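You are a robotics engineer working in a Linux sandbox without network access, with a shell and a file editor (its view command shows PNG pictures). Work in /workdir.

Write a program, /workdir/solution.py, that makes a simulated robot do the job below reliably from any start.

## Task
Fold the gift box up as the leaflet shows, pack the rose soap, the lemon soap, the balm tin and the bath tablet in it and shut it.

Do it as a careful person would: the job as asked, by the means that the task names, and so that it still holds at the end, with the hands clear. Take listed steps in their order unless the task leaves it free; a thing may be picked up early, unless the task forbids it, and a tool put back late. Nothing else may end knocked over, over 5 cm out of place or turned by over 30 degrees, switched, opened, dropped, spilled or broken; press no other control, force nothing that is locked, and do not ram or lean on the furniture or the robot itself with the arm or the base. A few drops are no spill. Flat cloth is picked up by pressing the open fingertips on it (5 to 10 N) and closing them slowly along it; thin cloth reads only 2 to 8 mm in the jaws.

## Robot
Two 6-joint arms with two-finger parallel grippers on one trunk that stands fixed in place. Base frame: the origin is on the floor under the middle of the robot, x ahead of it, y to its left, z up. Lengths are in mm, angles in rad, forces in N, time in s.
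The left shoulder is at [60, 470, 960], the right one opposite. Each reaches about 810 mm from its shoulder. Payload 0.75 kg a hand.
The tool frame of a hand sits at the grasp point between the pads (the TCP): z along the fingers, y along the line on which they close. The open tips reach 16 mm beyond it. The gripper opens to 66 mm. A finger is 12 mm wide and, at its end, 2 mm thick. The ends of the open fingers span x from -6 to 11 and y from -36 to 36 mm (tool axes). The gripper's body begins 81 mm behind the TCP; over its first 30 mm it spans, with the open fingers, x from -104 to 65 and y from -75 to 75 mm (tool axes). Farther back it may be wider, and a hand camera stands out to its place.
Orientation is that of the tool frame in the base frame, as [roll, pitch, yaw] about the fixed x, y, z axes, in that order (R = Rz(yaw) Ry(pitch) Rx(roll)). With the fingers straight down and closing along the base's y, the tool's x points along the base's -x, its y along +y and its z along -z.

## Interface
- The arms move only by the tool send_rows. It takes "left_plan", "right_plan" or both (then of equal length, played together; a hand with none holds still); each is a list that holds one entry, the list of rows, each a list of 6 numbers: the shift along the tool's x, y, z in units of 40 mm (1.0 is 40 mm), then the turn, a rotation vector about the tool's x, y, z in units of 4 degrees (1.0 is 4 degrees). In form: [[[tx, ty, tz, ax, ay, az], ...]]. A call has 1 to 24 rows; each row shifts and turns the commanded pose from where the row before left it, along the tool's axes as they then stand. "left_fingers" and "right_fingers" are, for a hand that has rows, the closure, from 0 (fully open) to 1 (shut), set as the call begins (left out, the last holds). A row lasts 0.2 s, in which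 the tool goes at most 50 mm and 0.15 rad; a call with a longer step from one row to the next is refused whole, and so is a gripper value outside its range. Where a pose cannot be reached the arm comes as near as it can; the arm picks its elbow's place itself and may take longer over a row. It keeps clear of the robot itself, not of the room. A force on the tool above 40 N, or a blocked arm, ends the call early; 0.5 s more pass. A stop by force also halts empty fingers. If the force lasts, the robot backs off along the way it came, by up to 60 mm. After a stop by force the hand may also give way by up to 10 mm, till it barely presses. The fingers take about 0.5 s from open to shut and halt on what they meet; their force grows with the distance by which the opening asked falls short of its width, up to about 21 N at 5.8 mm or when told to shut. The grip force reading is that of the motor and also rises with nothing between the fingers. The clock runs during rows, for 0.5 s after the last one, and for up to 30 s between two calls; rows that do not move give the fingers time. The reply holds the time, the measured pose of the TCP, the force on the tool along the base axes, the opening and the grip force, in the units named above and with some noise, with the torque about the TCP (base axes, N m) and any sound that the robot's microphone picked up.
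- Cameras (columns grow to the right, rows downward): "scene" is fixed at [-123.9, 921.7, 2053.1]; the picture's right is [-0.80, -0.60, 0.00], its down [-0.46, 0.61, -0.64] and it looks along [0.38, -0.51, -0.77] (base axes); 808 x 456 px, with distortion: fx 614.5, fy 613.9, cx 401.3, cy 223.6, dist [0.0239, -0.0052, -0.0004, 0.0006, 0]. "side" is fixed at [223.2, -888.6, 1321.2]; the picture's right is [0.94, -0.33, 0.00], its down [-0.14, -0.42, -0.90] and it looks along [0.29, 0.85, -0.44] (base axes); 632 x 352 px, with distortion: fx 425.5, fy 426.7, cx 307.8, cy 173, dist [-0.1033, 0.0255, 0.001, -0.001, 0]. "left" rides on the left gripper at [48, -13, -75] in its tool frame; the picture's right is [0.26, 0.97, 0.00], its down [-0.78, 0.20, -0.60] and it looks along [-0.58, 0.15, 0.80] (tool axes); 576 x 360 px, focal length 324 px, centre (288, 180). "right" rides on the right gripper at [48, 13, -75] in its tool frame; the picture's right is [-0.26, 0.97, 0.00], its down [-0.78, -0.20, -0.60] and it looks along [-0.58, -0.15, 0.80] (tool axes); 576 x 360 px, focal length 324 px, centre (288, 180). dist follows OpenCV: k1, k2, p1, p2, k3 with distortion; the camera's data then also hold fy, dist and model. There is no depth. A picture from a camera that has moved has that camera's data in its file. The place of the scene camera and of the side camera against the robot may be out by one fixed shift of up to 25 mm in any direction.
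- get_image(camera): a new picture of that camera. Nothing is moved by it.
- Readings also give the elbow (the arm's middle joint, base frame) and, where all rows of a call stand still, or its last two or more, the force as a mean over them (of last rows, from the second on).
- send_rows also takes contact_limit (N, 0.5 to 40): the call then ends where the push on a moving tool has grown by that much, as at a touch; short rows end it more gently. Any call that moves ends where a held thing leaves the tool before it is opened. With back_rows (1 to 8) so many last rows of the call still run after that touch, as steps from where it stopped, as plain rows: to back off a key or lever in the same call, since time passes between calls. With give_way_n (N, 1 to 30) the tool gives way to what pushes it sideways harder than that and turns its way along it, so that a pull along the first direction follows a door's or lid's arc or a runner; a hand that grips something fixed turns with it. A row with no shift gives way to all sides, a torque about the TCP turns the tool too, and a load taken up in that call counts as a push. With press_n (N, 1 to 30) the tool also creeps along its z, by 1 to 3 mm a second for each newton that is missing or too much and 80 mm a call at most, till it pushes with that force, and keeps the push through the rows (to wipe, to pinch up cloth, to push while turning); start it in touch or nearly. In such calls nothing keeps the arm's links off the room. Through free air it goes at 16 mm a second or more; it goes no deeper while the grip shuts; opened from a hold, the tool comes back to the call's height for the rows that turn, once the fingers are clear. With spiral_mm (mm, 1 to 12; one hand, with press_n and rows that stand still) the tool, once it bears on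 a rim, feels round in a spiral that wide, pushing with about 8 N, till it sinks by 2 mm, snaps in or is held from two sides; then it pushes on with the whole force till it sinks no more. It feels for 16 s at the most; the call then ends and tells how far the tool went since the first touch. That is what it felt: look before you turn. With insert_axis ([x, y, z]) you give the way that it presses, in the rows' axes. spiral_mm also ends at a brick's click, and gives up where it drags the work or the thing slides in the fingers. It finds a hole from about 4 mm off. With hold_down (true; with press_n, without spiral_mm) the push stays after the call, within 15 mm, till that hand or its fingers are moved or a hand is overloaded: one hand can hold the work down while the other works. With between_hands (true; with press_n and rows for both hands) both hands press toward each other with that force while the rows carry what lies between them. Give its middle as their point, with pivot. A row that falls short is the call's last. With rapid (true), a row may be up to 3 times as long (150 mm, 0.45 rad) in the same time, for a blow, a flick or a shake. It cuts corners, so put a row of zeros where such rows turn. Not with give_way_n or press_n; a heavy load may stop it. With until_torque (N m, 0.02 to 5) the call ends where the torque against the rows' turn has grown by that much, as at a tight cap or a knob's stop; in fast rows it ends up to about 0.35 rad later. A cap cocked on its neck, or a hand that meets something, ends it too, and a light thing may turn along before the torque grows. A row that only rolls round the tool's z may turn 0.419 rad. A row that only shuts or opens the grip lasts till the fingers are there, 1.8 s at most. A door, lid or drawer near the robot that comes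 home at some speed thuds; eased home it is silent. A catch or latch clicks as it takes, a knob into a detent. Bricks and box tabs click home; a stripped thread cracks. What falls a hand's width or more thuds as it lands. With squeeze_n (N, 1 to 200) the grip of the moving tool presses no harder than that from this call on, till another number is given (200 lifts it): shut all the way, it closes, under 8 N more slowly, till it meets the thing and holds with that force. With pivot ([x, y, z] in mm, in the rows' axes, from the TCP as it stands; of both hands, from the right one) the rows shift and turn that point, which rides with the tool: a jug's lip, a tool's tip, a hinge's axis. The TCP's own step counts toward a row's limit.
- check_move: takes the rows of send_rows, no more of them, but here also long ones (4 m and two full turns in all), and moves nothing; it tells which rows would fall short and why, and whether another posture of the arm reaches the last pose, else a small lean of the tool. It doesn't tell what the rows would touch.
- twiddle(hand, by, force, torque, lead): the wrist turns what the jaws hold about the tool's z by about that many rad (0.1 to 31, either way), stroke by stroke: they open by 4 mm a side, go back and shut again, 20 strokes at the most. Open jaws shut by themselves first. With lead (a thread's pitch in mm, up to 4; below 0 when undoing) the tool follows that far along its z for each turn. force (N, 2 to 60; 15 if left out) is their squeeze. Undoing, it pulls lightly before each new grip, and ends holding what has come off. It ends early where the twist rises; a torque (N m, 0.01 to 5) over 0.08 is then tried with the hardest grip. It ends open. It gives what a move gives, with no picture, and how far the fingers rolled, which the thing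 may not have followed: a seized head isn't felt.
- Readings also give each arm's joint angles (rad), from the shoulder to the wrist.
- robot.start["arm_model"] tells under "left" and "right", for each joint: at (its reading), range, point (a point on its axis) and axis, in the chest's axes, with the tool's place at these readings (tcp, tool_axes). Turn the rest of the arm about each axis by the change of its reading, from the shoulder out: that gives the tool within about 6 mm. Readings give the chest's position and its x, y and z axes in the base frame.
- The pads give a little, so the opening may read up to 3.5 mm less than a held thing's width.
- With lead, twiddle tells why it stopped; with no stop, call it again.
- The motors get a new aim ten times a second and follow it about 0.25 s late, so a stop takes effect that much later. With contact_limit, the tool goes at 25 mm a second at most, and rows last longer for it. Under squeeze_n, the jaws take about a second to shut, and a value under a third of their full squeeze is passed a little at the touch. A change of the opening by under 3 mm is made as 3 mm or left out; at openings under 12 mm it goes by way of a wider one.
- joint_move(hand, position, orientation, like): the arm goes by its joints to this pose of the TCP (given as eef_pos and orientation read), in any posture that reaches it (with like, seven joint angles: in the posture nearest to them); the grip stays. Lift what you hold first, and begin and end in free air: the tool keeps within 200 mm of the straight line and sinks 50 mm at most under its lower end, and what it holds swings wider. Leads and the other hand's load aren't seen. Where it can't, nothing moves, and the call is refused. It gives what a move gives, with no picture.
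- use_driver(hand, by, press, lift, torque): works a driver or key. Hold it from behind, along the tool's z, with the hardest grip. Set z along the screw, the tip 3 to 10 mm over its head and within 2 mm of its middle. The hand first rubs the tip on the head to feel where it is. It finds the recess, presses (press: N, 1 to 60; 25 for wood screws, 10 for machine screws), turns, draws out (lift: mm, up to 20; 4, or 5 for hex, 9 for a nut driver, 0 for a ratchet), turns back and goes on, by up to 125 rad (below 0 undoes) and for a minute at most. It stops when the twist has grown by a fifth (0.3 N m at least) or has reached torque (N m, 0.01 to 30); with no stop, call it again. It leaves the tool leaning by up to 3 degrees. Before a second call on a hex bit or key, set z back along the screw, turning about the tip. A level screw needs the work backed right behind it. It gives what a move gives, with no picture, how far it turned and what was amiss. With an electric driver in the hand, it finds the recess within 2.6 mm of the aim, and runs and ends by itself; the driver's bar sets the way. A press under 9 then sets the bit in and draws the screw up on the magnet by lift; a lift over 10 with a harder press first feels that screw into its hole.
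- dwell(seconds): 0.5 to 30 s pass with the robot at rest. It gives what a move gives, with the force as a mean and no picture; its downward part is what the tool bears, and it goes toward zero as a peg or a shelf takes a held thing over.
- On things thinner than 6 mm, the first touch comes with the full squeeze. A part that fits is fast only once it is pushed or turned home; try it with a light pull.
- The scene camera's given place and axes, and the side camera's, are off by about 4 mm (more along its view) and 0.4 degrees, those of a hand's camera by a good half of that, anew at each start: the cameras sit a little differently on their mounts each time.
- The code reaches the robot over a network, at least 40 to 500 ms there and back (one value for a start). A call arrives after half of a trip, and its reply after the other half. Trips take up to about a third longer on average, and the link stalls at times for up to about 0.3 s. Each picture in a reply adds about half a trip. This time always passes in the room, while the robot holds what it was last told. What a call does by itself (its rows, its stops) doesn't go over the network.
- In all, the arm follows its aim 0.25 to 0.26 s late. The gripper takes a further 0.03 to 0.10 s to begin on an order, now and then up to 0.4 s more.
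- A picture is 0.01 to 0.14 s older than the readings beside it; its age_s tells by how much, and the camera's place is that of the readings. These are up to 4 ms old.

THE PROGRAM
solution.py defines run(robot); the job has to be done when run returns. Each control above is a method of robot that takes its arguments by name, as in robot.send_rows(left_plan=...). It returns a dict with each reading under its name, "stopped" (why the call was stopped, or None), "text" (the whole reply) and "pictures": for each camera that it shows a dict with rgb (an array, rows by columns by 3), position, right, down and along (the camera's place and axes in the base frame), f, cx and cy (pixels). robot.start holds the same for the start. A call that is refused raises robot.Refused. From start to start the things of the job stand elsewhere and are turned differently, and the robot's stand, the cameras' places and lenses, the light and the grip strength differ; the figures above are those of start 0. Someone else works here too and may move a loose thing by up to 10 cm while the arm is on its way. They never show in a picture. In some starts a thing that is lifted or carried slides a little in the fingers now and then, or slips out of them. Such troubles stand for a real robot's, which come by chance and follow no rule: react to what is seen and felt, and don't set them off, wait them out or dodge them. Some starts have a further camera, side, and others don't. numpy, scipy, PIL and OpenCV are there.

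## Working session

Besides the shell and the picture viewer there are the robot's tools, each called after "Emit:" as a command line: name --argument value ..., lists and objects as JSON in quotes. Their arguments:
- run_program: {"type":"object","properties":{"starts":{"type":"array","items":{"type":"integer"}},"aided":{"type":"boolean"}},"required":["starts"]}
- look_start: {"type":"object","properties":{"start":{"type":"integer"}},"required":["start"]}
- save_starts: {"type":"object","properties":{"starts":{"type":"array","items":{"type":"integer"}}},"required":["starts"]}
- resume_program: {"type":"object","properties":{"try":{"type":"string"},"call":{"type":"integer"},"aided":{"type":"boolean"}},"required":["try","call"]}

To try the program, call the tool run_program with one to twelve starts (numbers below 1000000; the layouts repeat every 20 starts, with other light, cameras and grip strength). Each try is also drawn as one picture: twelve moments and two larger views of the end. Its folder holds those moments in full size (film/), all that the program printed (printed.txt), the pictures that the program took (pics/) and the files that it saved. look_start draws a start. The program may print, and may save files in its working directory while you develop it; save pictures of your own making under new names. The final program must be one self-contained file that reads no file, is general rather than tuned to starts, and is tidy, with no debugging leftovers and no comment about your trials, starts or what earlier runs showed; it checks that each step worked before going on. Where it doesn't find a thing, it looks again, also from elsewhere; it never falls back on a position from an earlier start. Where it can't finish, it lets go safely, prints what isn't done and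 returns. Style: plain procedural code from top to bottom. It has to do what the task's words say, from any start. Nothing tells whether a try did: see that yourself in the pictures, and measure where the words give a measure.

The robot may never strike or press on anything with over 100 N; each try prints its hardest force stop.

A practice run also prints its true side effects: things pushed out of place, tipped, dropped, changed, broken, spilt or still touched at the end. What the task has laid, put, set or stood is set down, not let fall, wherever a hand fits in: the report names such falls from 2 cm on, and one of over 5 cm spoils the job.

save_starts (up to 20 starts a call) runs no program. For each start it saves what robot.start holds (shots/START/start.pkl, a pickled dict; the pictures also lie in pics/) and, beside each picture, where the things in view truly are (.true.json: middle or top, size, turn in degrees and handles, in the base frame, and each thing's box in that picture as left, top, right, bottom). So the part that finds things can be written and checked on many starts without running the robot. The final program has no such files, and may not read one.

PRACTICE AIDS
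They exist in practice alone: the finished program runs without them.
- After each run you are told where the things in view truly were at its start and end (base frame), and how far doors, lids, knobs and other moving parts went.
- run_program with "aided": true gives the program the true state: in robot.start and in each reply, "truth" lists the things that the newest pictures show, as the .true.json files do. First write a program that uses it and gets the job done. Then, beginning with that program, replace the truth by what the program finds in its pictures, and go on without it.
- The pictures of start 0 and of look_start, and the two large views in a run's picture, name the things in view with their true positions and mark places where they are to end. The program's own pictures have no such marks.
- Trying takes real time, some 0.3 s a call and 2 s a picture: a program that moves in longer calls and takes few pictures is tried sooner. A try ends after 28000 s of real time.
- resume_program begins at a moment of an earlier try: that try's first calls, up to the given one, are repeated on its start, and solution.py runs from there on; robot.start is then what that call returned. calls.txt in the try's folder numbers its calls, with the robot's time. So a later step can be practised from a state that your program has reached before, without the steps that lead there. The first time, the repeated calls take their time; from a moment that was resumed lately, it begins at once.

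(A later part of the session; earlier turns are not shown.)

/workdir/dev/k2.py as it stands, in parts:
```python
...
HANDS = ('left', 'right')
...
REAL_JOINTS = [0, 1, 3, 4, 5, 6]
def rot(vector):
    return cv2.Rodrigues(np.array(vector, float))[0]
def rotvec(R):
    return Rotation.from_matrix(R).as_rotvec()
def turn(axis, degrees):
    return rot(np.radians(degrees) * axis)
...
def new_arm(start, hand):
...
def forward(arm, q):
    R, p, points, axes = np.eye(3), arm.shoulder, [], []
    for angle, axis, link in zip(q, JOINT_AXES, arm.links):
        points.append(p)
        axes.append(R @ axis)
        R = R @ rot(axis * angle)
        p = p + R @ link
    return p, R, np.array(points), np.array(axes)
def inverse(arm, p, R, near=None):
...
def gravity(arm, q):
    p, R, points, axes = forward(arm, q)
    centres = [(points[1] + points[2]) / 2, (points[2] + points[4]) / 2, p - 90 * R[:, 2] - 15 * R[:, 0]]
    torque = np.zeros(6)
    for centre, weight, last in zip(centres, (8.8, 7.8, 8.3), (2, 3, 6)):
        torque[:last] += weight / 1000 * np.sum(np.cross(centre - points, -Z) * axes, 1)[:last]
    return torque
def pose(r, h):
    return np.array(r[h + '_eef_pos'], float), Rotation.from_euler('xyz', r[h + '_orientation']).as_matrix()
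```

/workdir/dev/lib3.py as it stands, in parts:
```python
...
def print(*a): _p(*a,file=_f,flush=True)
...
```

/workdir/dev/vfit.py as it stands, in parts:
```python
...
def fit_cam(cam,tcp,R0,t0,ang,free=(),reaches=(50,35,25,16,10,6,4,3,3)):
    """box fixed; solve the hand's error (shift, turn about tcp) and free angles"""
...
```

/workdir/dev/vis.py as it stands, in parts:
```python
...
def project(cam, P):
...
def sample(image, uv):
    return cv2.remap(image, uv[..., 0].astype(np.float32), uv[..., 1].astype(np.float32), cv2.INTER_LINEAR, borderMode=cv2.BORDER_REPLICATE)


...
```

```bash
cd /workdir; cat > dev/a3.py <<'E'
import sys,pickle,glob;sys.path.insert(0,'/workdir/dev');from k2 import *
np.set_printoptions(precision=1,suppress=True,linewidth=200)
for band in (0.002,0.006,0.012,0.02):
  R_=[]
  for d in sorted(glob.glob('runs/075*')):
    L=pickle.load(open(d+'/log.pkl','rb'));st=L[0][1]
    for h in HANDS:
        a=new_arm(st,h);dd=np.zeros(6)
        for x in L:
            if x[0]=='move' and x[1]==h:
                q=x[2]
                for qi in x[3]: dd=np.clip(dd+(qi-q)/band,-1,1);q=qi
                r=x[4];qm=inverse(a,*pose(r,h),q)[0];p,R,P,A=forward(a,q)
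                R_.append((d+h,q,qm,dd,gravity(a,q),np.cross(A,p-P),p-a.shoulder,np.array(r[h+'_joint angles'])[REAL_JOINTS]))
  n=np.array([r[0] for r in R_]);q,qm,dd,g,J,pp,qr=[np.array([r[i] for r in R_]) for i in range(1,8)]
  y=(qm-q)*1e3;res=np.zeros_like(y);C=[]
  ok=q[:,2]>0.9
  for j in range(6):
    A=np.c_[g[:,j],-dd[:,j],-dd[:,j]*np.abs(g[:,j])];c=np.linalg.solve(A[ok].T@A[ok]+np.diag([.05,3 if j==2 else 0,.05]),A[ok].T@y[ok,j]);res[:,j]=y[:,j]-A@c;C.append(c)
  e=np.einsum('nj,njk->nk',res/1e3,J)
  print(band,np.round(C,1).tolist(),res[ok].std(0),'cart',e.std(0),'raw',np.einsum('nj,njk->nk',y/1e3,J).std(0))
  if band==0.006:
    for k in sorted(set(n)): print('   ',k,e[n==k].mean(0),e[n==k].std(0),res[(n==k)&ok].mean(0),res[(n==k)&ok].std(0))
    s=np.argsort(q[:,2]);print([(round(np.degrees(q[i,2].mean())),res[i][:,[1,2,4]].mean(0).round().tolist(),res[i][:,2].std().round()) for i in np.array_split(s,12)])
E
python3 dev/a3.py
```

```text
0.002 [[0.0, 5.0, 0.0], [2.7, 4.0, 1.1], [2.7, 2.6, 1.7], [10.0, 2.2, 3.1], [5.6, 3.0, 0.1], [-6.7, 5.5, 0.5]] [2.9 5.1 6.7 3.  4.9 4.2] cart [1.1 1.1 2.8] raw [2.5 2.2 7.5]
0.006 [[0.0, 5.2, 0.0], [2.7, 3.3, 1.2], [2.8, 3.3, 1.6], [9.8, 2.1, 3.5], [5.5, 3.0, 0.2], [-7.3, 5.4, 2.5]] [2.7 4.4 6.3 3.1 4.9 4.2] cart [1.  1.  2.2] raw [2.5 2.2 7.5]
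    runs/075_start0left [-0.5  1.2 -0.4] [0.6 0.7 3.7] [-1.6 -3.6  5.5  0.  -0.3 -4.4] [3.5 5.4 5.9 3.9 4.7 4.9]
    runs/075_start0right [ 0.1  0.6 -0.3] [0.8 0.8 1.7] [-0.8  1.4 -1.  -0.9  0.4 -0.5] [1.9 3.2 5.2 2.5 3.9 2.7]
    runs/075_start36left [-0.7 -0.5  0.5] [0.9 0.8 2. ] [ 1.4 -1.  -1.2 -0.3  0.6  1.5] [1.8 4.1 5.9 3.  4.9 2.8]
    runs/075_start36right [-0.3 -0.1 -1.2] [0.9 0.7 1.6] [-0.5 -1.2  5.   0.8 -4.2 -1. ] [1.9 4.1 5.4 2.5 4.6 3.8]
    runs/075_start4left [ 0.6 -0.2 -0.5] [0.9 0.8 2.9] [-0.9  1.9  0.1  0.3 -1.2  0.7] [2.1 5.2 5.6 3.  4.2 4.3]
    runs/075_start4right [-1.   0.2  0.8] [0.8 0.6 0.9] [-2.7 -3.1  0.5  1.9  2.3 -1.7] [2.9 3.1 3.1 2.5 3.5 3.9]
    runs/075_start5left [ 0.9 -0.8  0.1] [0.8 1.  2. ] [ 0.2  3.9 -7.2 -1.4  3.4  2.8] [2.9 4.  6.8 3.6 5.2 4.3]
    runs/075_start5right [ 0.8 -0.3 -0.1] [0.7 0.5 1.1] [ 1.3  0.8 -0.6  1.  -0.6  0.6] [1.8 2.6 4.2 2.7 4.  3.8]
[(28, [3.0, -4.0, 2.0], np.float64(31.0)), (42, [-1.0, 3.0, -2.0], np.float64(14.0)), (49, [1.0, 0.0, -0.0], np.float64(11.0)), (57, [1.0, -2.0, 1.0], np.float64(9.0)), (64, [0.0, -2.0, 2.0], np.float64(8.0)), (70, [1.0, -1.0, 1.0], np.float64(7.0)), (78, [-2.0, 1.0, 0.0], np.float64(5.0)), (84, [-0.0, 1.0, 0.0], np.float64(5.0)), (93, [-1.0, 3.0, -3.0], np.float64(5.0)), (101, [1.0, 0.0, -1.0], np.float64(5.0)), (108, [-1.0, 0.0, 0.0], np.float64(4.0)), (122, [-1.0, -0.0, 2.0], np.float64(4.0))]
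0.012 [[0.0, 5.1, 0.0], [2.8, 2.5, 1.4], [2.8, 3.3, 1.7], [9.8, 1.9, 4.3], [5.3, 3.0, 0.3], [-5.4, 5.6, 2.8]] [3.1 3.9 6.2 3.2 4.9 4.2] cart [1.1 1.1 1.7] raw [2.5 2.2 7.5]
0.02 [[0.0, 5.1, 0.0], [2.8, 1.9, 1.5], [2.9, 3.2, 1.7], [8.7, 1.6, 6.0], [5.1, 3.0, 0.4], [-4.6, 5.7, 1.5]] [3.6 4.3 6.3 3.3 4.9 4.2] cart [1.3 1.3 2.3] raw [2.5 2.2 7.5]
```

```bash
cd /workdir; cat > dev/a4.py <<'E'
import sys,pickle,glob;sys.path.insert(0,'/workdir/dev');import k2;from vfit import *;from k2 import *
np.set_printoptions(precision=1,suppress=True,linewidth=200)
OUT={}
for d in sorted(glob.glob('runs/075*')):
    L=pickle.load(open(d+'/log.pkl','rb'));st=L[0][1];b=L[0][2];R0=turn(Z,b['yaw']-180);t0=np.array([*b['centre'][:2],839.5]);ims=[]
    for h in HANDS:
        a=new_arm(st,h);dd=np.zeros(6);o=[];pri=None
        for x in L:
            if x[0]=='move' and x[1]==h:
                q=x[2]
                for qi in x[3]: dd=np.clip(dd+(qi-q)/0.012,-1,1);q=qi
            if x[0]=='pic' and x[1]==h:
                cam={k:(np.array(v,float) if k in('position','right','down','along') else v) for k,v in x[2].items()};p,R=pose(x[3],h);qm=inverse(a,p,R,q)[0]
                f=fit_cam(cam,p,R0,t0,{},reaches=(70,50,35,25,16,10,6,4,3,3))
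                if f is None: print('none');continue
                e,sd,good,n,rms,(c,(Rs,ts)),(pi,fl,tg,r,nr)=f
                print(d[-6:],h,e[:3],np.degrees(e[3:6]),good,n,'%.2f'%rms,sd[:3])
                if good>0.6*n and good>40:
                    k=np.abs(r)<1.5;o.append(dict(qm=qm,d=dd.copy(),cam={k_:v for k_,v in cam.items() if k_!='rgb'},P=fl[k],tg=tg[k],nr=nr[k],p=p,R=R,e=e))
        OUT[d,h]=(a,R0,t0,o)
pickle.dump(OUT,open('dev/camfits.pkl','wb'))
E
python3 dev/a4.py | awk 'NR%2==0' | head -60
```

```text
start0 left [ 1.7 10.1  1.9] [ 2.5  0.3 -1.2] 509 620 0.47 [0.3 0.2 0.6]
start0 left [2.6 9.3 0.9] [ 2.6  0.4 -0.8] 488 620 0.56 [0.4 0.2 0.3]
start0 left [4.9 8.8 1. ] [ 2.5  0.4 -1. ] 443 620 0.58 [0.5 0.2 0.3]
start0 left [-2.1  1.7 -2. ] [ 2.3 -0.3 -1.9] 311 368 0.51 [0.4 0.5 1. ]
start0 left [-4.1  4.6 -0.4] [ 1.9  0.3 -2.4] 444 605 0.55 [0.2 0.2 0.4]
start0 left [-4.   3.8 -1.7] [ 1.7  0.3 -2.5] 364 490 0.47 [0.3 0.2 0.6]
start0 right [ 4.9 -1.5 -3.1] [-5.4 -2.1  3.6] 274 379 0.41 [0.7 0.9 1. ]
start0 right [ 2.1 -3.8 -4.6] [-4.8 -1.6  4.7] 250 525 0.36 [0.2 0.8 0.7]
start0 right [ 1.2  1.6 -0.2] [-5.4  0.5  3.5] 366 514 0.43 [0.5 0.3 0.2]
start0 right [ 2.6  0.3 -1.8] [-5.5 -1.1  3.1] 323 414 0.39 [0.8 0.7 0.4]
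start0 right [-3.8  6.  -3.6] [-5.4 -0.9  5.2] 117 164 0.46 [3.6 2.  3.7]
start0 right [ 1.7 -2.7 -1.4] [-5.3  0.8  4.5] 352 568 0.38 [0.3 0.4 0.6]
tart36 left [ 2.7 -0.4 -3.7] [ 2.6 -1.2 -1.9] 292 320 0.43 [0.5 0.6 0.9]
tart36 left [ 3.1 -1.3 -4.5] [ 1.1 -1.3 -3.1] 280 454 0.47 [0.3 0.4 0.8]
tart36 left [ 4.8  1.8 -4.3] [ 1.8 -1.5 -2.6] 281 418 0.32 [0.4 0.7 0.5]
tart36 left [ 3.1 -0.5 -1.8] [ 1.7 -0.7 -2.9] 242 465 0.48 [0.3 0.4 0.6]
tart36 left [ 3.3 -1.7 -5.2] [ 1.1 -1.6 -3.3] 307 427 0.38 [0.3 0.5 0.9]
tart36 left [ 2.   1.3 -3.1] [ 2.9 -1.2 -2.5] 111 249 0.57 [0.5 0.5 0.8]
tart36 right [ 2.5 -0.5  1.5] [ 1.4  2.7 -2.3] 268 493 0.36 [0.4 0.4 0.2]
tart36 right [1.2 0.3 3.2] [ 1.4  3.  -1.7] 335 460 0.35 [0.5 0.4 0.3]
tart36 right [ 1.6 -3.1  1.9] [ 1.5  2.  -1.3] 173 331 0.36 [1.2 1.1 0.5]
tart36 right [ 4.4 -2.7  2.7] [ 1.3  2.6 -1.8] 151 295 0.50 [0.9 0.9 0.9]
tart36 right [-0.5  0.6  1.5] [ 1.9  2.6 -1.7] 377 469 0.42 [0.6 0.3 0.6]
tart36 right [ 4.4 -6.4 -0.3] [ 0.8  2.9 -1.7] 253 387 0.47 [0.6 0.5 0.6]
start4 left [ 5.   2.  -0.3] [ 2.7 -0.4 -0.1] 308 529 0.40 [0.4 0.3 0.4]
start4 left [6.2 0.4 0.1] [ 1.9  0.  -1.7] 285 436 0.39 [0.3 0.2 0.3]
start4 left [7.5 0.8 0.2] [ 1.7  0.1 -1.9] 435 615 0.57 [0.3 0.2 0.6]
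start4 left [6.1 0.2 0.8] [ 1.8 -0.2 -1.8] 490 606 0.56 [0.3 0.2 0.4]
start4 left [ 3.3 -0.2  0.3] [ 1.6  0.2 -2.1] 505 650 0.54 [0.3 0.2 0.2]
start4 left [ 1.6 -0.1  0.7] [ 1.6  0.  -2.1] 427 650 0.51 [0.5 0.2 0.3]
start4 right [-1.3  0.8  0.8] [ 1.1 -0.3  2.9] 225 377 0.33 [0.9 0.7 0.3]
start4 right [-2.3  0.4  1.5] [1.5 0.  3.1] 374 515 0.55 [0.5 0.3 0.5]
start4 right [1.  0.1 1. ] [ 1.2 -0.5  2.5] 175 367 0.49 [0.8 0.8 0.4]
start4 right [-2.   1.2  1.2] [ 1.1 -0.1  2.8] 215 330 0.42 [0.4 0.2 0.3]
start4 right [1.5 0.6 1.3] [ 1.  -0.3  2.9] 244 282 0.41 [0.8 0.5 0.6]
start4 right [0.3 0.2 1.1] [ 0.7 -0.6  2.6] 234 294 0.37 [0.4 0.3 0.2]
start5 left [6.2 9.4 2. ] [-0.   2.2 -0.6] 340 469 0.45 [0.5 0.2 0.4]
start5 left [2.8 6.3 6.8] [-0.8  1.5 -1.1] 284 392 0.39 [0.5 0.6 0.7]
start5 left [1.2 7.  4.1] [-0.7  2.8 -1.2] 511 633 0.57 [0.3 0.2 0.5]
start5 left [3.8 8.5 3. ] [-0.3  3.  -1. ] 311 463 0.48 [0.3 0.2 0.3]
start5 left [3.2 6.8 3.5] [-0.8  2.8 -1.5] 365 556 0.46 [0.4 0.2 0.2]
start5 left [1.6 8.2 3.9] [-0.8  2.5 -1.4] 397 512 0.40 [0.3 0.2 0.2]
start5 right [ 0.   3.2 -0.5] [-0.8 -1.8  1. ] 335 539 0.40 [0.2 0.6 0.5]
start5 right [2.7 3.1 3.5] [-0.3 -1.4  1.4] 275 342 0.38 [0.4 0.5 1. ]
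start5 right [-1.9  0.4 -0.5] [-1.5 -1.7  0.9] 245 388 0.42 [0.6 0.5 0.2]
start5 right [-0.4  3.4 -0.8] [-1.1 -1.5  1.3] 303 484 0.42 [0.2 0.5 0.7]
start5 right [ 1.2  4.4 -0. ] [-0.6 -1.8  0.9] 338 481 0.56 [0.2 0.4 0.5]
start5 right [-3.1  1.4 -0.6] [-1.  -1.5  1.4] 243 336 0.42 [0.8 0.5 0.3]
```

```bash
cd /workdir; cat > dev/a5.py <<'E'
import sys,pickle,glob;sys.path.insert(0,'/workdir/dev');from vis import project;from k2 import *
np.set_printoptions(precision=1,suppress=True,linewidth=220)
OUT=pickle.load(open('dev/camfits.pkl','rb'))
# per picture information about the 6-dof error about the tcp
def moved(cam,p,e):
    Q=rot(e[3:]);return dict(cam,position=p+e[:3]+Q@(cam['position']-p),right=Q@cam['right'],down=Q@cam['down'],along=Q@cam['along'])
S=np.array([1,1,1,1e-3,1e-3,1e-3])
for (d,h),(a,R0,t0,o) in OUT.items():
    for m in o:
        W=m['P']@R0.T+t0
        f=lambda e:np.einsum('ni,ni->n',project(moved(m['cam'],m['p'],e),W)-m['tg'],m['nr'])
        r=f(m['e']);J=np.array([(f(m['e']+1e-2*S*v)-r)/1e-2 for v in np.eye(6)]).T
        H=J.T@J/0.5**2/6;m['C']=np.linalg.inv(H);m['y']=m['e']/S-np.linalg.solve(J.T@J,J.T@r);m['g']=gravity(a,m['qm'])
def model(a,m,x,boxc):
    dq=(x['off']+x['sag']*m['g']+x['play']*m['d']+x['gs']*np.tanh(m['g']/0.1)+x['scale']*m['qm'])/1e3
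    p,R=forward(a,m['qm']+dq)[:2];Q=rot(x['baser']/1e3);p=a.shoulder+Q@(p-a.shoulder)+x['baset'];R=Q@R
    Q=rot(np.array([0,0,x['box'][3]])/1e3);p=boxc+Q@(p-boxc)+x['box'][:3];R=Q@R
    Qm=rot(x['mr']/1e3);c=np.array([48,0,-75.]);p=p+R@(c-Qm@c+x['mt']);R=R@Qm
    Q=rot(x['wr']/1e3);R=Q@R
    return np.r_[p-m['p'],rotvec(R@m['R'].T)*1e3]
N=dict(off=6,sag=6,play=6,gs=6,scale=6,baser=3,baset=3,box=4,mr=3,mt=3,wr=3)
def fit(pri,loc,key,show=False):
    a,R0,t0,o=OUT[key];sig=np.concatenate([np.broadcast_to(pri.get(k,1e-4),n) for k,n in N.items()]).astype(float)
    def un(v): return dict(zip(N,np.split(v,np.cumsum(list(N.values()))[:-1])))
    v=np.zeros(len(sig))
    for it in range(3):
        f=lambda v:np.concatenate([model(a,m,un(v),t0) for m in o]);f0=f(v);J=np.zeros((len(f0),len(v)))
        for i in np.where(sig>1e-3)[0]: J[:,i]=(f(v+1e-2*np.eye(len(v))[i])-f0)/1e-2
        from scipy.linalg import block_diag
        Cs=[]
        for m in o:
            p,R,P,A=forward(a,m['qm']);Jq=np.c_[np.cross(A,p-P)/1e3,A].T;Cs.append(m['C']+Jq@np.diag(np.broadcast_to(loc,6)**2)@Jq.T)
        y=np.concatenate([m['y'] for m in o])-f0+J@v;C=block_diag(*Cs)+J@np.diag(sig**2)@J.T;Ci=np.linalg.inv(C);v=sig**2*(J.T@Ci@y)
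    ll=-0.5*y@Ci@y-0.5*np.linalg.slogdet(C)[1]
    loo=np.array([np.linalg.solve(Ci[6*i:6*i+6,6*i:6*i+6],(Ci@y)[6*i:6*i+6]) for i in range(len(o))])
    if show: print(key,{k:np.round(w,1).tolist() for k,w in un(v).items() if k in pri})
    return ll,loo
base=dict(off=40,box=[.4,.4,.3,5],mr=4,mt=2)
if __name__=='__main__':
  for name,ex,loc in [('off',{},1),('off',{},2),('off',{},4),('sag',dict(sag=[0,2,2,10,10,10]),2),('play',dict(play=5),2),('gs',dict(gs=10),2),('scale',dict(scale=10),2),('base',dict(baser=15,baset=5),2),('wr',dict(wr=40),2),('mr',dict(mr=30,mt=5),2),
    ('all',dict(sag=[0,2,2,10,10,10],play=5,gs=10,scale=10,baser=15,baset=5,wr=40),1)]:
    R=[fit({**base,**ex},loc,k,name=='all') for k in OUT];loo=np.concatenate([r[1] for r in R]);print(name,loc,round(sum(r[0] for r in R)),np.median(np.abs(loo),0)*1.48)
E
time python3 dev/a5.py
```

```text
off 1 -702 [0.7 0.9 1.  2.8 3.7 2.3]
off 2 -744 [0.8 0.9 1.1 3.4 3.8 2.6]
off 4 -831 [1.2 1.  1.1 3.4 4.1 3. ]
sag 2 -750 [0.8 1.  1.  2.7 4.  2.5]
play 2 -760 [0.9 0.9 1.1 2.8 4.4 2.7]
gs 2 -763 [0.8 0.9 1.1 2.8 3.9 2.6]
scale 2 -764 [0.8 0.8 1.  3.  4.  3.1]
base 2 -639 [0.6 0.6 0.8 2.  3.4 1.9]
wr 2 -701 [1.  1.  0.8 2.7 3.1 2.2]
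mr 2 -782 [0.8 1.  1.1 3.5 3.7 2.4]
('runs/075_start0', 'left') {'off': [5.5, 11.6, 3.5, -19.7, 30.5, -14.1], 'sag': [0.0, -0.4, 0.5, 3.7, 0.9, 0.0], 'play': [-0.1, -0.1, 1.1, -0.8, 0.8, 0.7], 'gs': [0.0, 0.7, 0.2, 1.3, 1.6, -0.4], 'scale': [1.4, -2.7, -3.1, 4.3, 0.6, -0.1], 'baser': [-4.4, -5.1, -0.8], 'baset': [7.7, -0.5, 2.1], 'box': [0.0, -0.0, 0.0, -4.7], 'mr': [-0.2, 1.4, 0.4], 'mt': [4.5, -1.2, -3.1], 'wr': [-2.5, 3.5, 4.5]}
('runs/075_start0', 'right') {'off': [-24.3, 11.1, 0.4, 78.8, 15.8, 39.1], 'sag': [0.0, -0.0, -0.0, 3.0, -0.3, -1.1], 'play': [1.1, 0.2, 0.0, 2.4, -0.2, 2.8], 'gs': [0.0, 0.7, 0.0, 0.8, 0.2, -8.3], 'scale': [-7.9, -1.7, -0.3, 1.0, 2.9, -0.5], 'baser': [-4.8, -8.3, 3.4], 'baset': [3.3, 4.5, -0.4], 'box': [0.0, 0.0, -0.0, -0.7], 'mr': [-0.4, 0.3, -0.2], 'mt': [-0.3, -1.2, -1.7], 'wr': [-0.1, 8.6, -5.2]}
('runs/075_start36', 'left') {'off': [7.7, 5.5, 5.9, -15.2, 23.3, -47.4], 'sag': [0.0, -0.8, -0.2, 0.2, -2.0, -0.1], 'play': [0.0, 2.4, 0.1, -1.5, -0.4, 0.2], 'gs': [0.0, 0.3, 0.4, 1.3, 1.4, 0.1], 'scale': [-4.3, 0.0, -5.0, 3.9, -6.1, -0.2], 'baser': [2.7, -12.5, -1.1], 'baset': [5.0, -1.7, -3.4], 'box': [0.0, -0.0, -0.0, -2.3], 'mr': [-0.4, -0.8, 0.7], 'mt': [-1.7, -1.1, 1.0], 'wr': [-4.8, 17.2, 2.8]}
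('runs/075_start36', 'right') {'off': [17.1, -5.9, 8.1, -42.0, 19.9, -11.7], 'sag': [0.0, -0.1, 0.2, 4.7, 2.6, 0.2], 'play': [0.5, -0.1, 0.1, -0.8, -0.3, 0.7], 'gs': [0.0, -0.4, 0.5, -0.5, 2.3, 1.3], 'scale': [-3.7, -0.7, -0.6, -2.4, 4.6, -0.5], 'baser': [2.4, 0.3, -2.4], 'baset': [5.1, 2.2, 1.5], 'box': [0.0, 0.0, 0.0, 0.7], 'mr': [-1.5, -3.1, 0.4], 'mt': [-2.8, -1.3, 1.0], 'wr': [-1.3, 2.0, 8.3]}
('runs/075_start4', 'left') {'off': [4.6, -1.4, -0.6, -5.8, 29.7, -33.1], 'sag': [0.0, -0.5, 0.1, 2.1, 1.9, -0.3], 'play': [0.0, -0.8, -0.6, -0.7, 1.4, -1.0], 'gs': [0.0, -0.1, -0.0, -2.2, 2.2, -3.0], 'scale': [-6.0, -3.6, 3.0, -4.8, -7.3, 2.1], 'baser': [7.1, 0.9, -0.6], 'baset': [4.0, -1.2, 1.7], 'box': [0.0, -0.0, 0.0, -2.6], 'mr': [4.4, -2.4, 0.5], 'mt': [-3.5, -0.8, 1.1], 'wr': [7.0, 4.3, 0.3]}
('runs/075_start4', 'right') {'off': [-1.6, -2.2, 2.8, -16.6, -10.9, 42.5], 'sag': [0.0, 0.0, 0.2, 1.7, 0.9, 0.7], 'play': [-1.4, -0.0, 0.0, 1.2, 0.2, 0.7], 'gs': [0.0, -0.1, 0.2, 0.5, -0.3, 6.6], 'scale': [-1.4, -0.2, -1.5, 4.8, -3.7, 0.2], 'baser': [4.9, 0.3, 0.2], 'baset': [-2.1, -4.0, -0.8], 'box': [-0.0, -0.0, -0.0, 0.7], 'mr': [0.9, 1.8, -0.7], 'mt': [-0.3, 1.3, 0.3], 'wr': [-4.1, 0.7, 9.5]}
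('runs/075_start5', 'left') {'off': [-13.3, 7.1, 6.6, 42.8, 14.1, -38.3], 'sag': [0.0, -1.3, -0.3, -1.0, 7.9, -0.1], 'play': [0.3, 0.2, -0.3, -0.3, 0.0, 0.3], 'gs': [0.0, 0.4, 0.4, 1.1, 0.2, 0.8], 'scale': [-1.3, 2.6, -3.2, -2.0, 1.8, 0.1], 'baser': [-2.9, 0.7, 1.9], 'baset': [3.3, 1.2, 1.2], 'box': [0.0, 0.0, 0.0, -2.1], 'mr': [1.3, 0.1, 0.4], 'mt': [2.7, 0.1, -1.8], 'wr': [-5.2, 3.4, -0.1]}
('runs/075_start5', 'right') {'off': [-12.9, 1.3, 2.7, 35.6, -6.8, -5.8], 'sag': [0.0, 0.6, -0.2, 5.1, -0.5, 0.2], 'play': [-0.2, 0.0, 0.0, -0.3, 0.1, -1.6], 'gs': [0.0, 0.1, 0.2, 2.1, -0.4, 2.3], 'scale': [1.4, 2.4, 2.0, -0.6, -1.0, -0.5], 'baser': [8.8, -8.9, 1.8], 'baset': [0.1, 0.4, 0.8], 'box': [0.0, 0.0, 0.0, 0.1], 'mr': [1.3, 1.5, -0.5], 'mt': [-0.6, 3.0, 2.7], 'wr': [-2.1, 3.4, -1.3]}
all 1 -701 [0.7 0.7 0.7 2.4 3.6 2.1]
real	0m13.421s
user	0m12.500s
sys	0m0.091s
```

```bash
cd /workdir; cat > /tmp/t.py <<'E'
import sys;sys.path.insert(0,'/workdir/dev');from a5 import *
b=dict(base,off=[12,8,6,40,25,35],baser=7,baset=4)
for name,ex,loc in [('b',{},1),('b',{},.5),('b',{},[.5,.5,.5,2,2,2]),('b',{},[.5,.5,.5,1,1,1]),('nobr',dict(baser=1e-4),1),('nobt',dict(baset=1e-4),1),('sag',dict(sag=[0,1,1,5,5,5]),.7),('sagw',dict(sag=[0,0,0,5,5,5]),.7),('play',dict(play=1),.7),('gs',dict(gs=[0,0,0,2,2,3]),.7),('scale',dict(scale=4),.7),('mt',dict(mt=3),.7),('mr',dict(mr=2.5),.7),('wr',dict(wr=7),.7),('b',{},.7)]:
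    R=[fit({**b,**ex},loc,k,name=='mt') for k in OUT];loo=np.concatenate([r[1] for r in R]);print(name,loc,round(sum(r[0] for r in R)),np.median(np.abs(loo),0)*1.48)
import cv2
ims=[]
for d in sorted(glob.glob('runs/075*')):
    L=pickle.load(open(d+'/log.pkl','rb'))
    for h in HANDS: ims.append([x for x in L if x[0]=='pic' and x[1]==h][1][2]['rgb'][...,::-1])
cv2.imwrite('v/a.png',np.vstack([np.hstack(ims[:2]),np.hstack(ims[2:4]),np.hstack(ims[6:])]))
E
python3 /tmp/t.py
```

```text
b 1 -499 [0.7 0.5 0.8 2.  3.  1.7]
b 0.5 -444 [0.6 0.5 0.8 1.9 3.  1.7]
b [0.5, 0.5, 0.5, 2, 2, 2] -519 [0.6 0.5 0.8 2.1 3.2 1.8]
b [0.5, 0.5, 0.5, 1, 1, 1] -462 [0.6 0.5 0.8 1.9 2.9 1.7]
nobr 1 -502 [0.6 0.5 0.9 2.1 2.9 2. ]
nobt 1 -670 [0.7 0.8 1.  2.7 3.7 1.9]
sag 0.7 -473 [0.7 0.5 0.8 2.  3.  1.7]
sagw 0.7 -466 [0.7 0.5 0.8 2.  2.7 1.6]
play 0.7 -475 [0.6 0.6 0.8 2.2 2.9 1.8]
gs 0.7 -475 [0.6 0.5 0.8 1.8 2.8 1.8]
scale 0.7 -497 [0.6 0.5 0.8 2.1 3.3 1.7]
('runs/075_start0', 'left') {'off': [3.6, 2.4, -2.1, -17.5, 34.2, -11.1], 'baser': [2.1, 0.2, -1.2], 'baset': [6.2, -1.0, 1.9], 'box': [0.1, -0.0, 0.0, -5.9], 'mr': [0.4, 1.2, 0.2], 'mt': [4.7, -1.1, -3.8]}
('runs/075_start0', 'right') {'off': [-15.0, -0.3, -0.1, 78.2, 30.4, 39.3], 'baser': [-7.5, 0.4, 5.1], 'baset': [4.2, 6.4, -0.1], 'box': [0.0, 0.1, -0.0, -0.0], 'mr': [-0.8, 1.1, -0.4], 'mt': [-0.5, -1.8, -0.4]}
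('runs/075_start36', 'left') {'off': [3.2, -1.2, -0.9, -12.0, 21.4, -43.1], 'baser': [1.9, 1.3, -1.1], 'baset': [4.9, -1.8, 0.1], 'box': [0.0, -0.0, 0.0, -3.7], 'mr': [0.3, -1.6, 0.7], 'mt': [-2.0, -1.1, 1.7]}
('runs/075_start36', 'right') {'off': [11.9, -5.2, 5.6, -39.2, 28.7, -10.1], 'baser': [2.8, 4.0, -4.0], 'baset': [6.0, 0.1, 1.3], 'box': [0.1, 0.0, 0.0, 1.3], 'mr': [-0.6, -2.5, 0.2], 'mt': [-3.1, -0.9, -0.5]}
('runs/075_start4', 'left') {'off': [-1.6, 0.8, -0.9, -4.3, 31.0, -31.4], 'baser': [0.7, 0.6, 0.5], 'baset': [4.1, -1.8, 1.9], 'box': [0.0, -0.0, 0.0, -3.6], 'mr': [2.5, -2.1, 0.4], 'mt': [-4.2, -0.4, 0.5]}
('runs/075_start4', 'right') {'off': [-1.5, -2.5, 2.1, -16.5, -14.2, 51.0], 'baser': [3.3, -0.5, 0.5], 'baset': [-1.4, -3.5, -1.1], 'box': [-0.0, -0.0, -0.0, 1.3], 'mr': [1.6, 2.3, -0.8], 'mt': [-0.4, 1.3, -0.6]}
('runs/075_start5', 'left') {'off': [-11.8, -2.9, -3.6, 45.2, 21.0, -37.6], 'baser': [-2.0, 4.2, 4.0], 'baset': [3.7, 2.0, -0.7], 'box': [0.0, 0.0, -0.0, -2.4], 'mr': [1.3, -0.2, 0.5], 'mt': [2.9, -0.1, -2.5]}
('runs/075_start5', 'right') {'off': [-10.2, 2.0, 2.6, 34.7, -8.3, -6.4], 'baser': [1.9, -2.6, 3.5], 'baset': [-1.1, 0.6, 0.9], 'box': [-0.0, 0.0, 0.0, 0.8], 'mr': [2.0, 2.4, -0.2], 'mt': [-0.4, 3.0, 1.3]}
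mt 0.7 -467 [0.7 0.5 0.8 1.9 2.9 1.8]
mr 0.7 -460 [0.6 0.5 0.8 1.9 3.  1.8]
wr 0.7 -478 [0.7 0.5 0.8 2.  3.2 1.7]
b 0.7 -465 [0.6 0.5 0.8 1.9 2.8 1.8]
```

View /workdir/v/a.png

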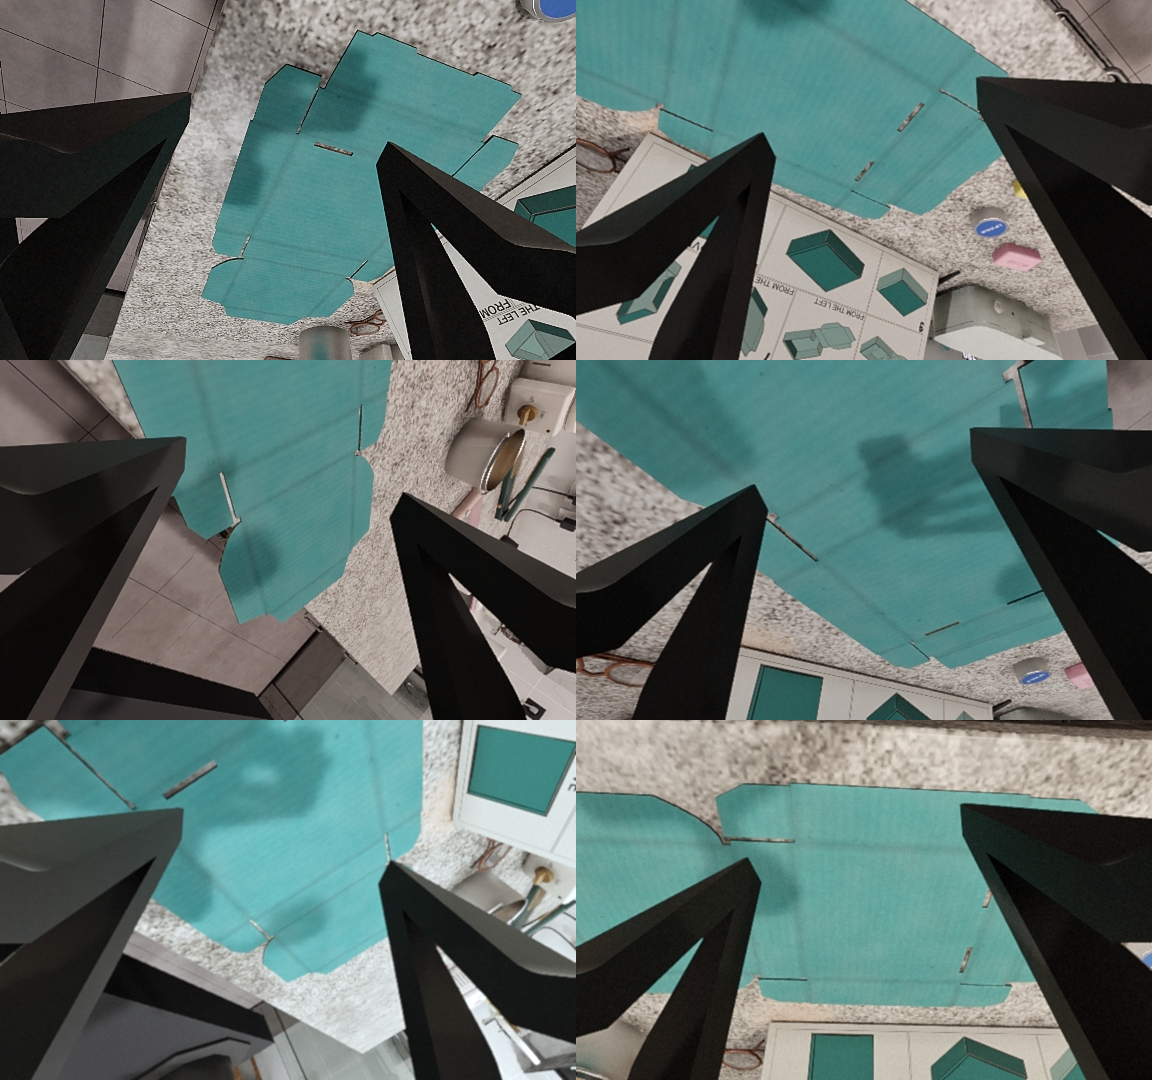

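```bash
cd /workdir; cat > dev/a6.py <<'E'
import sys;sys.path.insert(0,'/workdir/dev');from k2 import *;import pickle,glob
np.set_printoptions(precision=1,suppress=True,linewidth=220)
ims=[];F={}
for d in sorted(glob.glob('runs/075*')):
    L=pickle.load(open(d+'/log.pkl','rb'));st=L[0][1]
    for h in HANDS:
        P=[x for x in L if x[0]=='pic' and x[1]==h];m=np.percentile(np.array([x[2]['rgb'][...,1] for x in P]),70,axis=0).astype(np.uint8)
        c=P[0][2];p,R=pose(P[0][3],h);CR=R.T@np.array([c['right'],c['down'],c['along']]).T;Ct=R.T@(np.array(c['position'])-p)
        F[d,h]=(m,CR,Ct,c['f'],c['cx'],c['cy'],P[0][3][h+'_opening']);print(d,h,Ct,np.round(CR.T,3).tolist(),c['f'],c['cx'],c['cy'],P[0][3][h+'_opening'],[k for k in c])
        row=[]
        for s in(-1,1):
            def pr(X): v=CR.T@(np.array(X)-Ct);return np.array([c['f']*v[0]/v[2]+c['cx']-.5,c['f']*v[1]/v[2]+c['cy']-.5])
            u=pr([1.5,s*33,16]).round().astype(int);im=cv2.cvtColor(cv2.resize(m[u[1]-35:u[1]+45,u[0]-40:u[0]+40],None,fx=3,fy=3,interpolation=cv2.INTER_CUBIC),cv2.COLOR_GRAY2BGR)
            for X in([8.5,s*33,16],[-5.5,s*33,16],[8.5,s*35,16],[-5.5,s*35,16],[8.5,s*33,0],[-5.5,s*33,0]): cv2.circle(im,tuple(int(v) for v in (pr(X)-u+(40,35)+.5)*3),2,(0,0,255),-1)
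            row.append(im)
        ims.append(np.hstack(row))
cv2.imwrite('v/a.png',np.vstack([np.hstack(ims[i:i+2]) for i in range(0,8,2)]));pickle.dump(F,open('dev/fingers.pkl','wb'))
E
python3 dev/a6.py
```

```text
runs/075_start0 left [ 48.4 -13.9 -74.7] [[0.256, 0.967, 0.002], [-0.775, 0.207, -0.597], [-0.577, 0.151, 0.802]] 324.1 288.0 180.0 65.9 ['position', 'right', 'down', 'along', 'f', 'cx', 'cy', 'age_s', 'rgb']
runs/075_start0 right [ 49.   12.9 -74.7] [[-0.256, 0.967, -0.002], [-0.774, -0.206, -0.598], [-0.578, -0.152, 0.802]] 324.1 288.0 180.0 65.9 ['position', 'right', 'down', 'along', 'f', 'cx', 'cy', 'age_s', 'rgb']
runs/075_start36 left [ 47.8 -13.8 -75.3] [[0.257, 0.966, 0.002], [-0.775, 0.208, -0.597], [-0.577, 0.152, 0.802]] 324.1 288.0 180.0 66.1 ['position', 'right', 'down', 'along', 'f', 'cx', 'cy', 'age_s', 'rgb']
runs/075_start36 right [ 47.   13.5 -75.5] [[-0.256, 0.967, -0.0], [-0.775, -0.205, -0.597], [-0.577, -0.152, 0.802]] 324.1 288.0 180.0 66.1 ['position', 'right', 'down', 'along', 'f', 'cx', 'cy', 'age_s', 'rgb']
runs/075_start4 left [ 47.8 -13.6 -74.6] [[0.256, 0.967, 0.001], [-0.775, 0.206, -0.597], [-0.578, 0.152, 0.802]] 324.1 288.0 180.0 66.0 ['position', 'right', 'down', 'along', 'f', 'cx', 'cy', 'age_s', 'rgb']
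runs/075_start4 right [ 48.   13.1 -74.8] [[-0.257, 0.966, -0.0], [-0.775, -0.206, -0.597], [-0.577, -0.153, 0.802]] 324.1 288.0 180.0 66.0 ['position', 'right', 'down', 'along', 'f', 'cx', 'cy', 'age_s', 'rgb']
runs/075_start5 left [ 47.1 -13.4 -74.5] [[0.257, 0.966, 0.001], [-0.776, 0.207, -0.596], [-0.576, 0.153, 0.803]] 324.1 288.0 180.0 66.0 ['position', 'right', 'down', 'along', 'f', 'cx', 'cy', 'age_s', 'rgb']
runs/075_start5 right [ 47.1  13.7 -74.7] [[-0.256, 0.967, 0.001], [-0.776, -0.205, -0.596], [-0.576, -0.154, 0.803]] 324.1 288.0 180.0 66.0 ['position', 'right', 'down', 'along', 'f', 'cx', 'cy', 'age_s', 'rgb']
```

View /workdir/v/a.png

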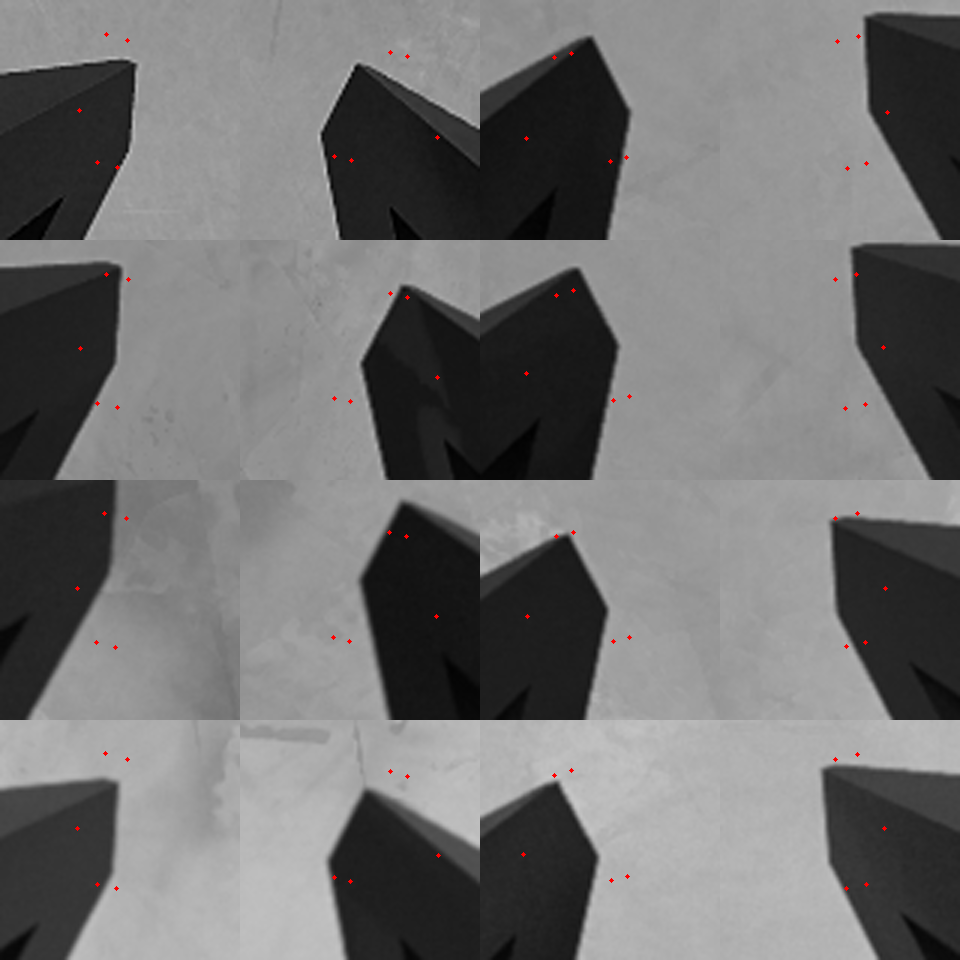

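```bash
cd /workdir; cat > dev/a7.py <<'E'
import sys;sys.path.insert(0,'/workdir/dev');from a5 import *;from vis import sample
from scipy.optimize import least_squares
F=pickle.load(open('dev/fingers.pkl','rb'))
# rough outline (left camera), px relative to upper corner: far along top side, upper corner, lower corner, far along lower side
T={-1:np.array([(-40,4),(0,0),(-2,29),(-17,57)],float),1:np.array([(40,23),(0,0),(-13,25),(-7,55)],float)}
C={}
for (d,h),(m,CR,Ct,f,cx,cy,w) in F.items():
    im=cv2.GaussianBlur(m.astype(np.float32),(0,0),.7);out=[]
    for s in(-1,1):
        t=T[s] if h=='left' else T[-s]*(-1,1)
        v=CR.T@(np.array([8.5,s*33,16])-Ct);u0=np.array([f*v[0]/v[2]+cx-.5,f*v[1]/v[2]+cy-.5])
        P=[];Nn=[]
        for a,b in zip(t[:-1],t[1:]):
            n=np.array([b[1]-a[1],a[0]-b[0]]);n=n/np.linalg.norm(n)*-s
            P.append(a+np.linspace(.2,.8,9)[:,None]*(b-a));Nn.append(np.tile(n,(9,1)))
        P=np.array(P).reshape(-1,2);Nn=np.array(Nn).reshape(-1,2);g=np.mgrid[-22:23,-22:23].reshape(2,-1).T
        sc=(sample(im,u0+g[:,None]+P+2*Nn)-sample(im,u0+g[:,None]+P-2*Nn)).sum(1);u=u0+g[sc.argmax()]
        o=np.arange(-4,4.01,.25);pr=sample(im,(u+P)[:,None]+o[:,None]*Nn[:,None]);gr=np.diff(pr,axis=1).clip(2)-2;e=(gr**2*(o[1:]-.125)).sum(1)/(gr**2).sum(1);Q=u+P+e[:,None]*Nn
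        L=[]
        for k in range(3):
            q=Q[9*k:9*k+9];c=q.mean(0);n=np.linalg.svd(q-c)[2][1];L.append(np.r_[n,-n@c])
        X=[np.cross(L[0],L[1]),np.cross(L[1],L[2])];out.append([x[:2]/x[2] for x in X])
        if d[-1]=='5': print(h,s,np.round(Q[[0,26]]-out[-1][0],1).tolist(),np.round(out[-1][1]-out[-1][0],1))
    C[d,h]=np.array(out)
b=dict(off=[12,8,6,40,25,35],baset=4,baser=3,box=[.4,.4,.3,5],mr=2.5,mt=2.5)
N_=list(N.items())
def post(key):
    a,R0,t0,o=OUT[key];sig=np.concatenate([np.broadcast_to(b.get(k,1e-4),n) for k,n in N.items()]).astype(float)
    un=lambda v:dict(zip(N,np.split(v,np.cumsum(list(N.values()))[:-1])));v=np.zeros(len(sig))
    from scipy.linalg import block_diag
    for it in range(3):
        f=lambda v:np.concatenate([model(a,m,un(v),t0) for m in o]);f0=f(v);J=np.zeros((len(f0),len(v)))
        for i in np.where(sig>1e-3)[0]: J[:,i]=(f(v+1e-2*np.eye(len(v))[i])-f0)/1e-2
        Cn=block_diag(*[m['C']+np.diag([.2,.2,.2,.7,.7,.7])**2 for m in o]);y=np.concatenate([m['y'] for m in o])-f0+J@v
        P=np.linalg.inv(J.T@np.linalg.solve(Cn,J)+np.diag(sig**-2));v=P@J.T@np.linalg.solve(Cn,y)
    i=un(np.arange(len(v)));i=np.r_[i['mr'],i['mt']];return v[i],P[np.ix_(i,i)]
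PO={k:post(k) for k in F}
def res(z):
    o=[]
    for n,(k,(m,CR,Ct,f,cx,cy,w)) in enumerate(F.items()):
        e=z[6+6*n:12+6*n];mu,P=PO[k];o.append(np.linalg.solve(np.linalg.cholesky(P),e-mu));R=rot(e[:3]/1e3)@CR;t=Ct+e[3:]
        for i,s in enumerate((-1,1)):
            for j in range(2):
                X=z[3*j:3*j+3]*(1,s,1);v=R.T@(X-t);o.append((np.array([f*v[0]/v[2]+cx-.5,f*v[1]/v[2]+cy-.5])-C[k][i,j])/.5)
    return np.concatenate(o)
s=least_squares(res,np.r_[8.5,33,16,-3,33,16,np.zeros(48)]);sd=np.sqrt(np.diag(np.linalg.inv(s.jac.T@s.jac)))
print(np.round(s.x[:6],2),np.round(sd[:6],2),s.fun.std())
for n,k in enumerate(F): print(k,PO[k][0],np.sqrt(np.diag(PO[k][1])),s.x[6+6*n:12+6*n],s.fun[14*n+6:14*n+14]*.5)
E
python3 dev/a7.py
```

```text
left -1 [[-31.2, 3.2], [-12.6, 51.8]] [-2. 32.]
left 1 [[32.0, 17.8], [-8.6, 48.5]] [-13.   25.2]
right -1 [[-32.3, 16.9], [9.2, 48.5]] [14.3 26.1]
right 1 [[30.9, 2.6], [12.1, 51.5]] [ 2.6 32.7]
[ 5.4 35.9 24.2 -5.3 35.6 23.4] [0.2 0.2 0.5 0.3 0.2 0.5] 1.1562896811747037
('runs/075_start0', 'left') [ 0.5  1.3  0.1  4.8 -1.3 -4.5] [0.5 0.4 2.5 0.2 0.2 0.5] [ 0.4  1.4 -0.9  5.  -1.2 -5.7] [0.2 1.  0.3 0.2 0.4 0.4 0.6 0.4]
('runs/075_start0', 'right') [-0.7  1.1 -0.1 -0.5 -1.8 -0.5] [0.6 0.6 2.5 0.2 0.2 0.4] [-1.   2.5  2.7 -1.1 -1.8 -0.9] [ 0.6  0.2  0.6 -0.1 -0.3  1.9 -0.6  1.2]
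('runs/075_start36', 'left') [-0.  -1.3  0.3 -2.  -1.1  1.3] [0.5 0.6 2.5 0.2 0.2 0.6] [ 0.  -1.2 -0.3 -2.1 -1.   2.3] [ 0.5  0.1  0.2 -0.   0.  -0.3 -0.1  0.1]
('runs/075_start36', 'right') [-0.4 -2.1  0.1 -3.1 -1.  -0.8] [0.6 0.7 2.5 0.2 0.2 0.5] [ 0.  -2.9  4.1 -2.8 -0.6  0.4] [-0.2 -0.8 -0.  -0.5  0.4 -0.2  0.5 -0.1]
('runs/075_start4', 'left') [ 1.6 -1.6  0.2 -4.4 -0.3  1. ] [0.8 1.2 2.5 0.3 0.3 0.8] [ 1.8 -1.2 -3.4 -4.7 -0.1  1.2] [ 0.   0.1  0.3  0.7 -0.  -0.3  0.1 -0.3]
('runs/075_start4', 'right') [ 1.4  2.2 -0.3 -0.3  1.2 -0.8] [0.7 0.7 2.5 0.2 0.2 0.8] [ 2.3  2.2 -0.1 -0.4  1.8  0.4] [ 0.3 -0.5  0.2  0.1  0.5  0.   0.4 -0.4]
('runs/075_start5', 'left') [ 1.4 -0.3  0.2  2.8  0.1 -2. ] [0.5 0.6 2.5 0.2 0.2 0.5] [ 1.1 -0.9 -0.5  3.1  0.  -1.2] [-0.3 -0.4 -0.2 -0.9  0.4 -0.6  0.1 -0. ]
('runs/075_start5', 'right') [ 1.9  2.2 -0.1 -0.4  2.9  1.3] [0.6 0.5 2.5 0.2 0.2 0.5] [ 1.9  1.9  3.5 -0.2  3.1  1.3] [-0.3 -0.6 -0.4 -0.2  0.4 -0.1  0.3 -0. ]
```

```bash
cd /workdir; ls runs/073_start5/pics | tr '\n' ' '; ls runs/050_start5/pics runs/046_start5/pics | tr '\n' ' '; ls runs/*/pics/*left.png runs/*/pics/*right.png | grep -v '/000_' | grep start5 | grep -v 075 | awk -F/ '{print $2}' | uniq -c | tail -30 | tr '\n' ' '; ls runs/0[4-7]*_start5/log.pkl
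```

```text
262_side.json 262_side.png 263_scene.json 263_scene.png 272_scene.json 272_scene.png 279_scene.json 279_scene.png 286_scene.json 286_scene.png 293_scene.json 293_scene.png 300_scene.json 300_scene.png 306_side.json 306_side.png 308_side.json 308_side.png 310_side.json 310_side.png 313_side.json 313_side.png 317_side.json 317_side.png 319_side.json 319_side.png 322_side.json 322_side.png 326_side.json 326_side.png 328_side.json 328_side.png 330_side.json 330_side.png 332_side.json 332_side.png 334_side.json 334_side.png 336_side.json 336_side.png runs/046_start5/pics: 089_right.json 089_right.png 091_scene.json 091_scene.png 109_left.json 109_left.png 122_left.json 122_left.png 124_side.json 124_side.png  runs/050_start5/pics: 152_side.json 152_side.png 153_scene.json 153_scene.png 165_left.json 165_left.png 166_side.json 166_side.png       3 026_start5       2 027_start5       2 028_start5       2 029_start5       3 031_start5       3 032_start5       4 033_start5       4 036_start5       1 037_start5       1 038_start5       3 039_start5       4 043_start5       5 044_start5       5 045_start5       3 046_start5       2 047_start5       2 048_start5       1 049_start5       1 050_start5       1 051_start5       3 052_start5       3 053_start5       3 054_start5       2 055_start5       3 061_start5       1 062_start5       1 063_start5       1 064_start5       1 065_start5       7 074_start5 runs/074_start5/log.pkl
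runs/075_start5/log.pkl
```

```bash
cd /workdir; python3 - <<'E'
import cv2,numpy as np,glob
f=['runs/046_start5/pics/089_right.png','runs/046_start5/pics/122_left.png','runs/050_start5/pics/165_left.png']+sorted(glob.glob('runs/065_start5/pics/*left.png')+glob.glob('runs/065_start5/pics/*right.png'))[:1]
cv2.imwrite('v/a.png',np.vstack([np.hstack([cv2.imread(x) for x in f[i:i+2]]) for i in(0,2)]))
E
cat runs/050_start5/pics/165_left.json; cat start0/pics/000_scene.json
```

```text
{"position": [324.2, -28.3, 1012.1], "right": [-0.3076, 0.951, -0.0301], "down": [0.725, 0.2548, 0.6398], "along": [0.6162, 0.175, -0.7679], "f": 324.1, "cx": 288.0, "cy": 180.0, "age_s": 0.051}{"position": [-123.9, 921.7, 2053.1], "right": [-0.8002, -0.5997, 0.0], "down": [-0.4606, 0.6147, -0.6403], "along": [0.384, -0.5124, -0.7682], "f": 614.5, "cx": 401.3, "cy": 223.6, "fy": 613.9, "dist": [0.0239, -0.0052, -0.0004, 0.0006, 0], "model": "radial", "age_s": 0.046}
```

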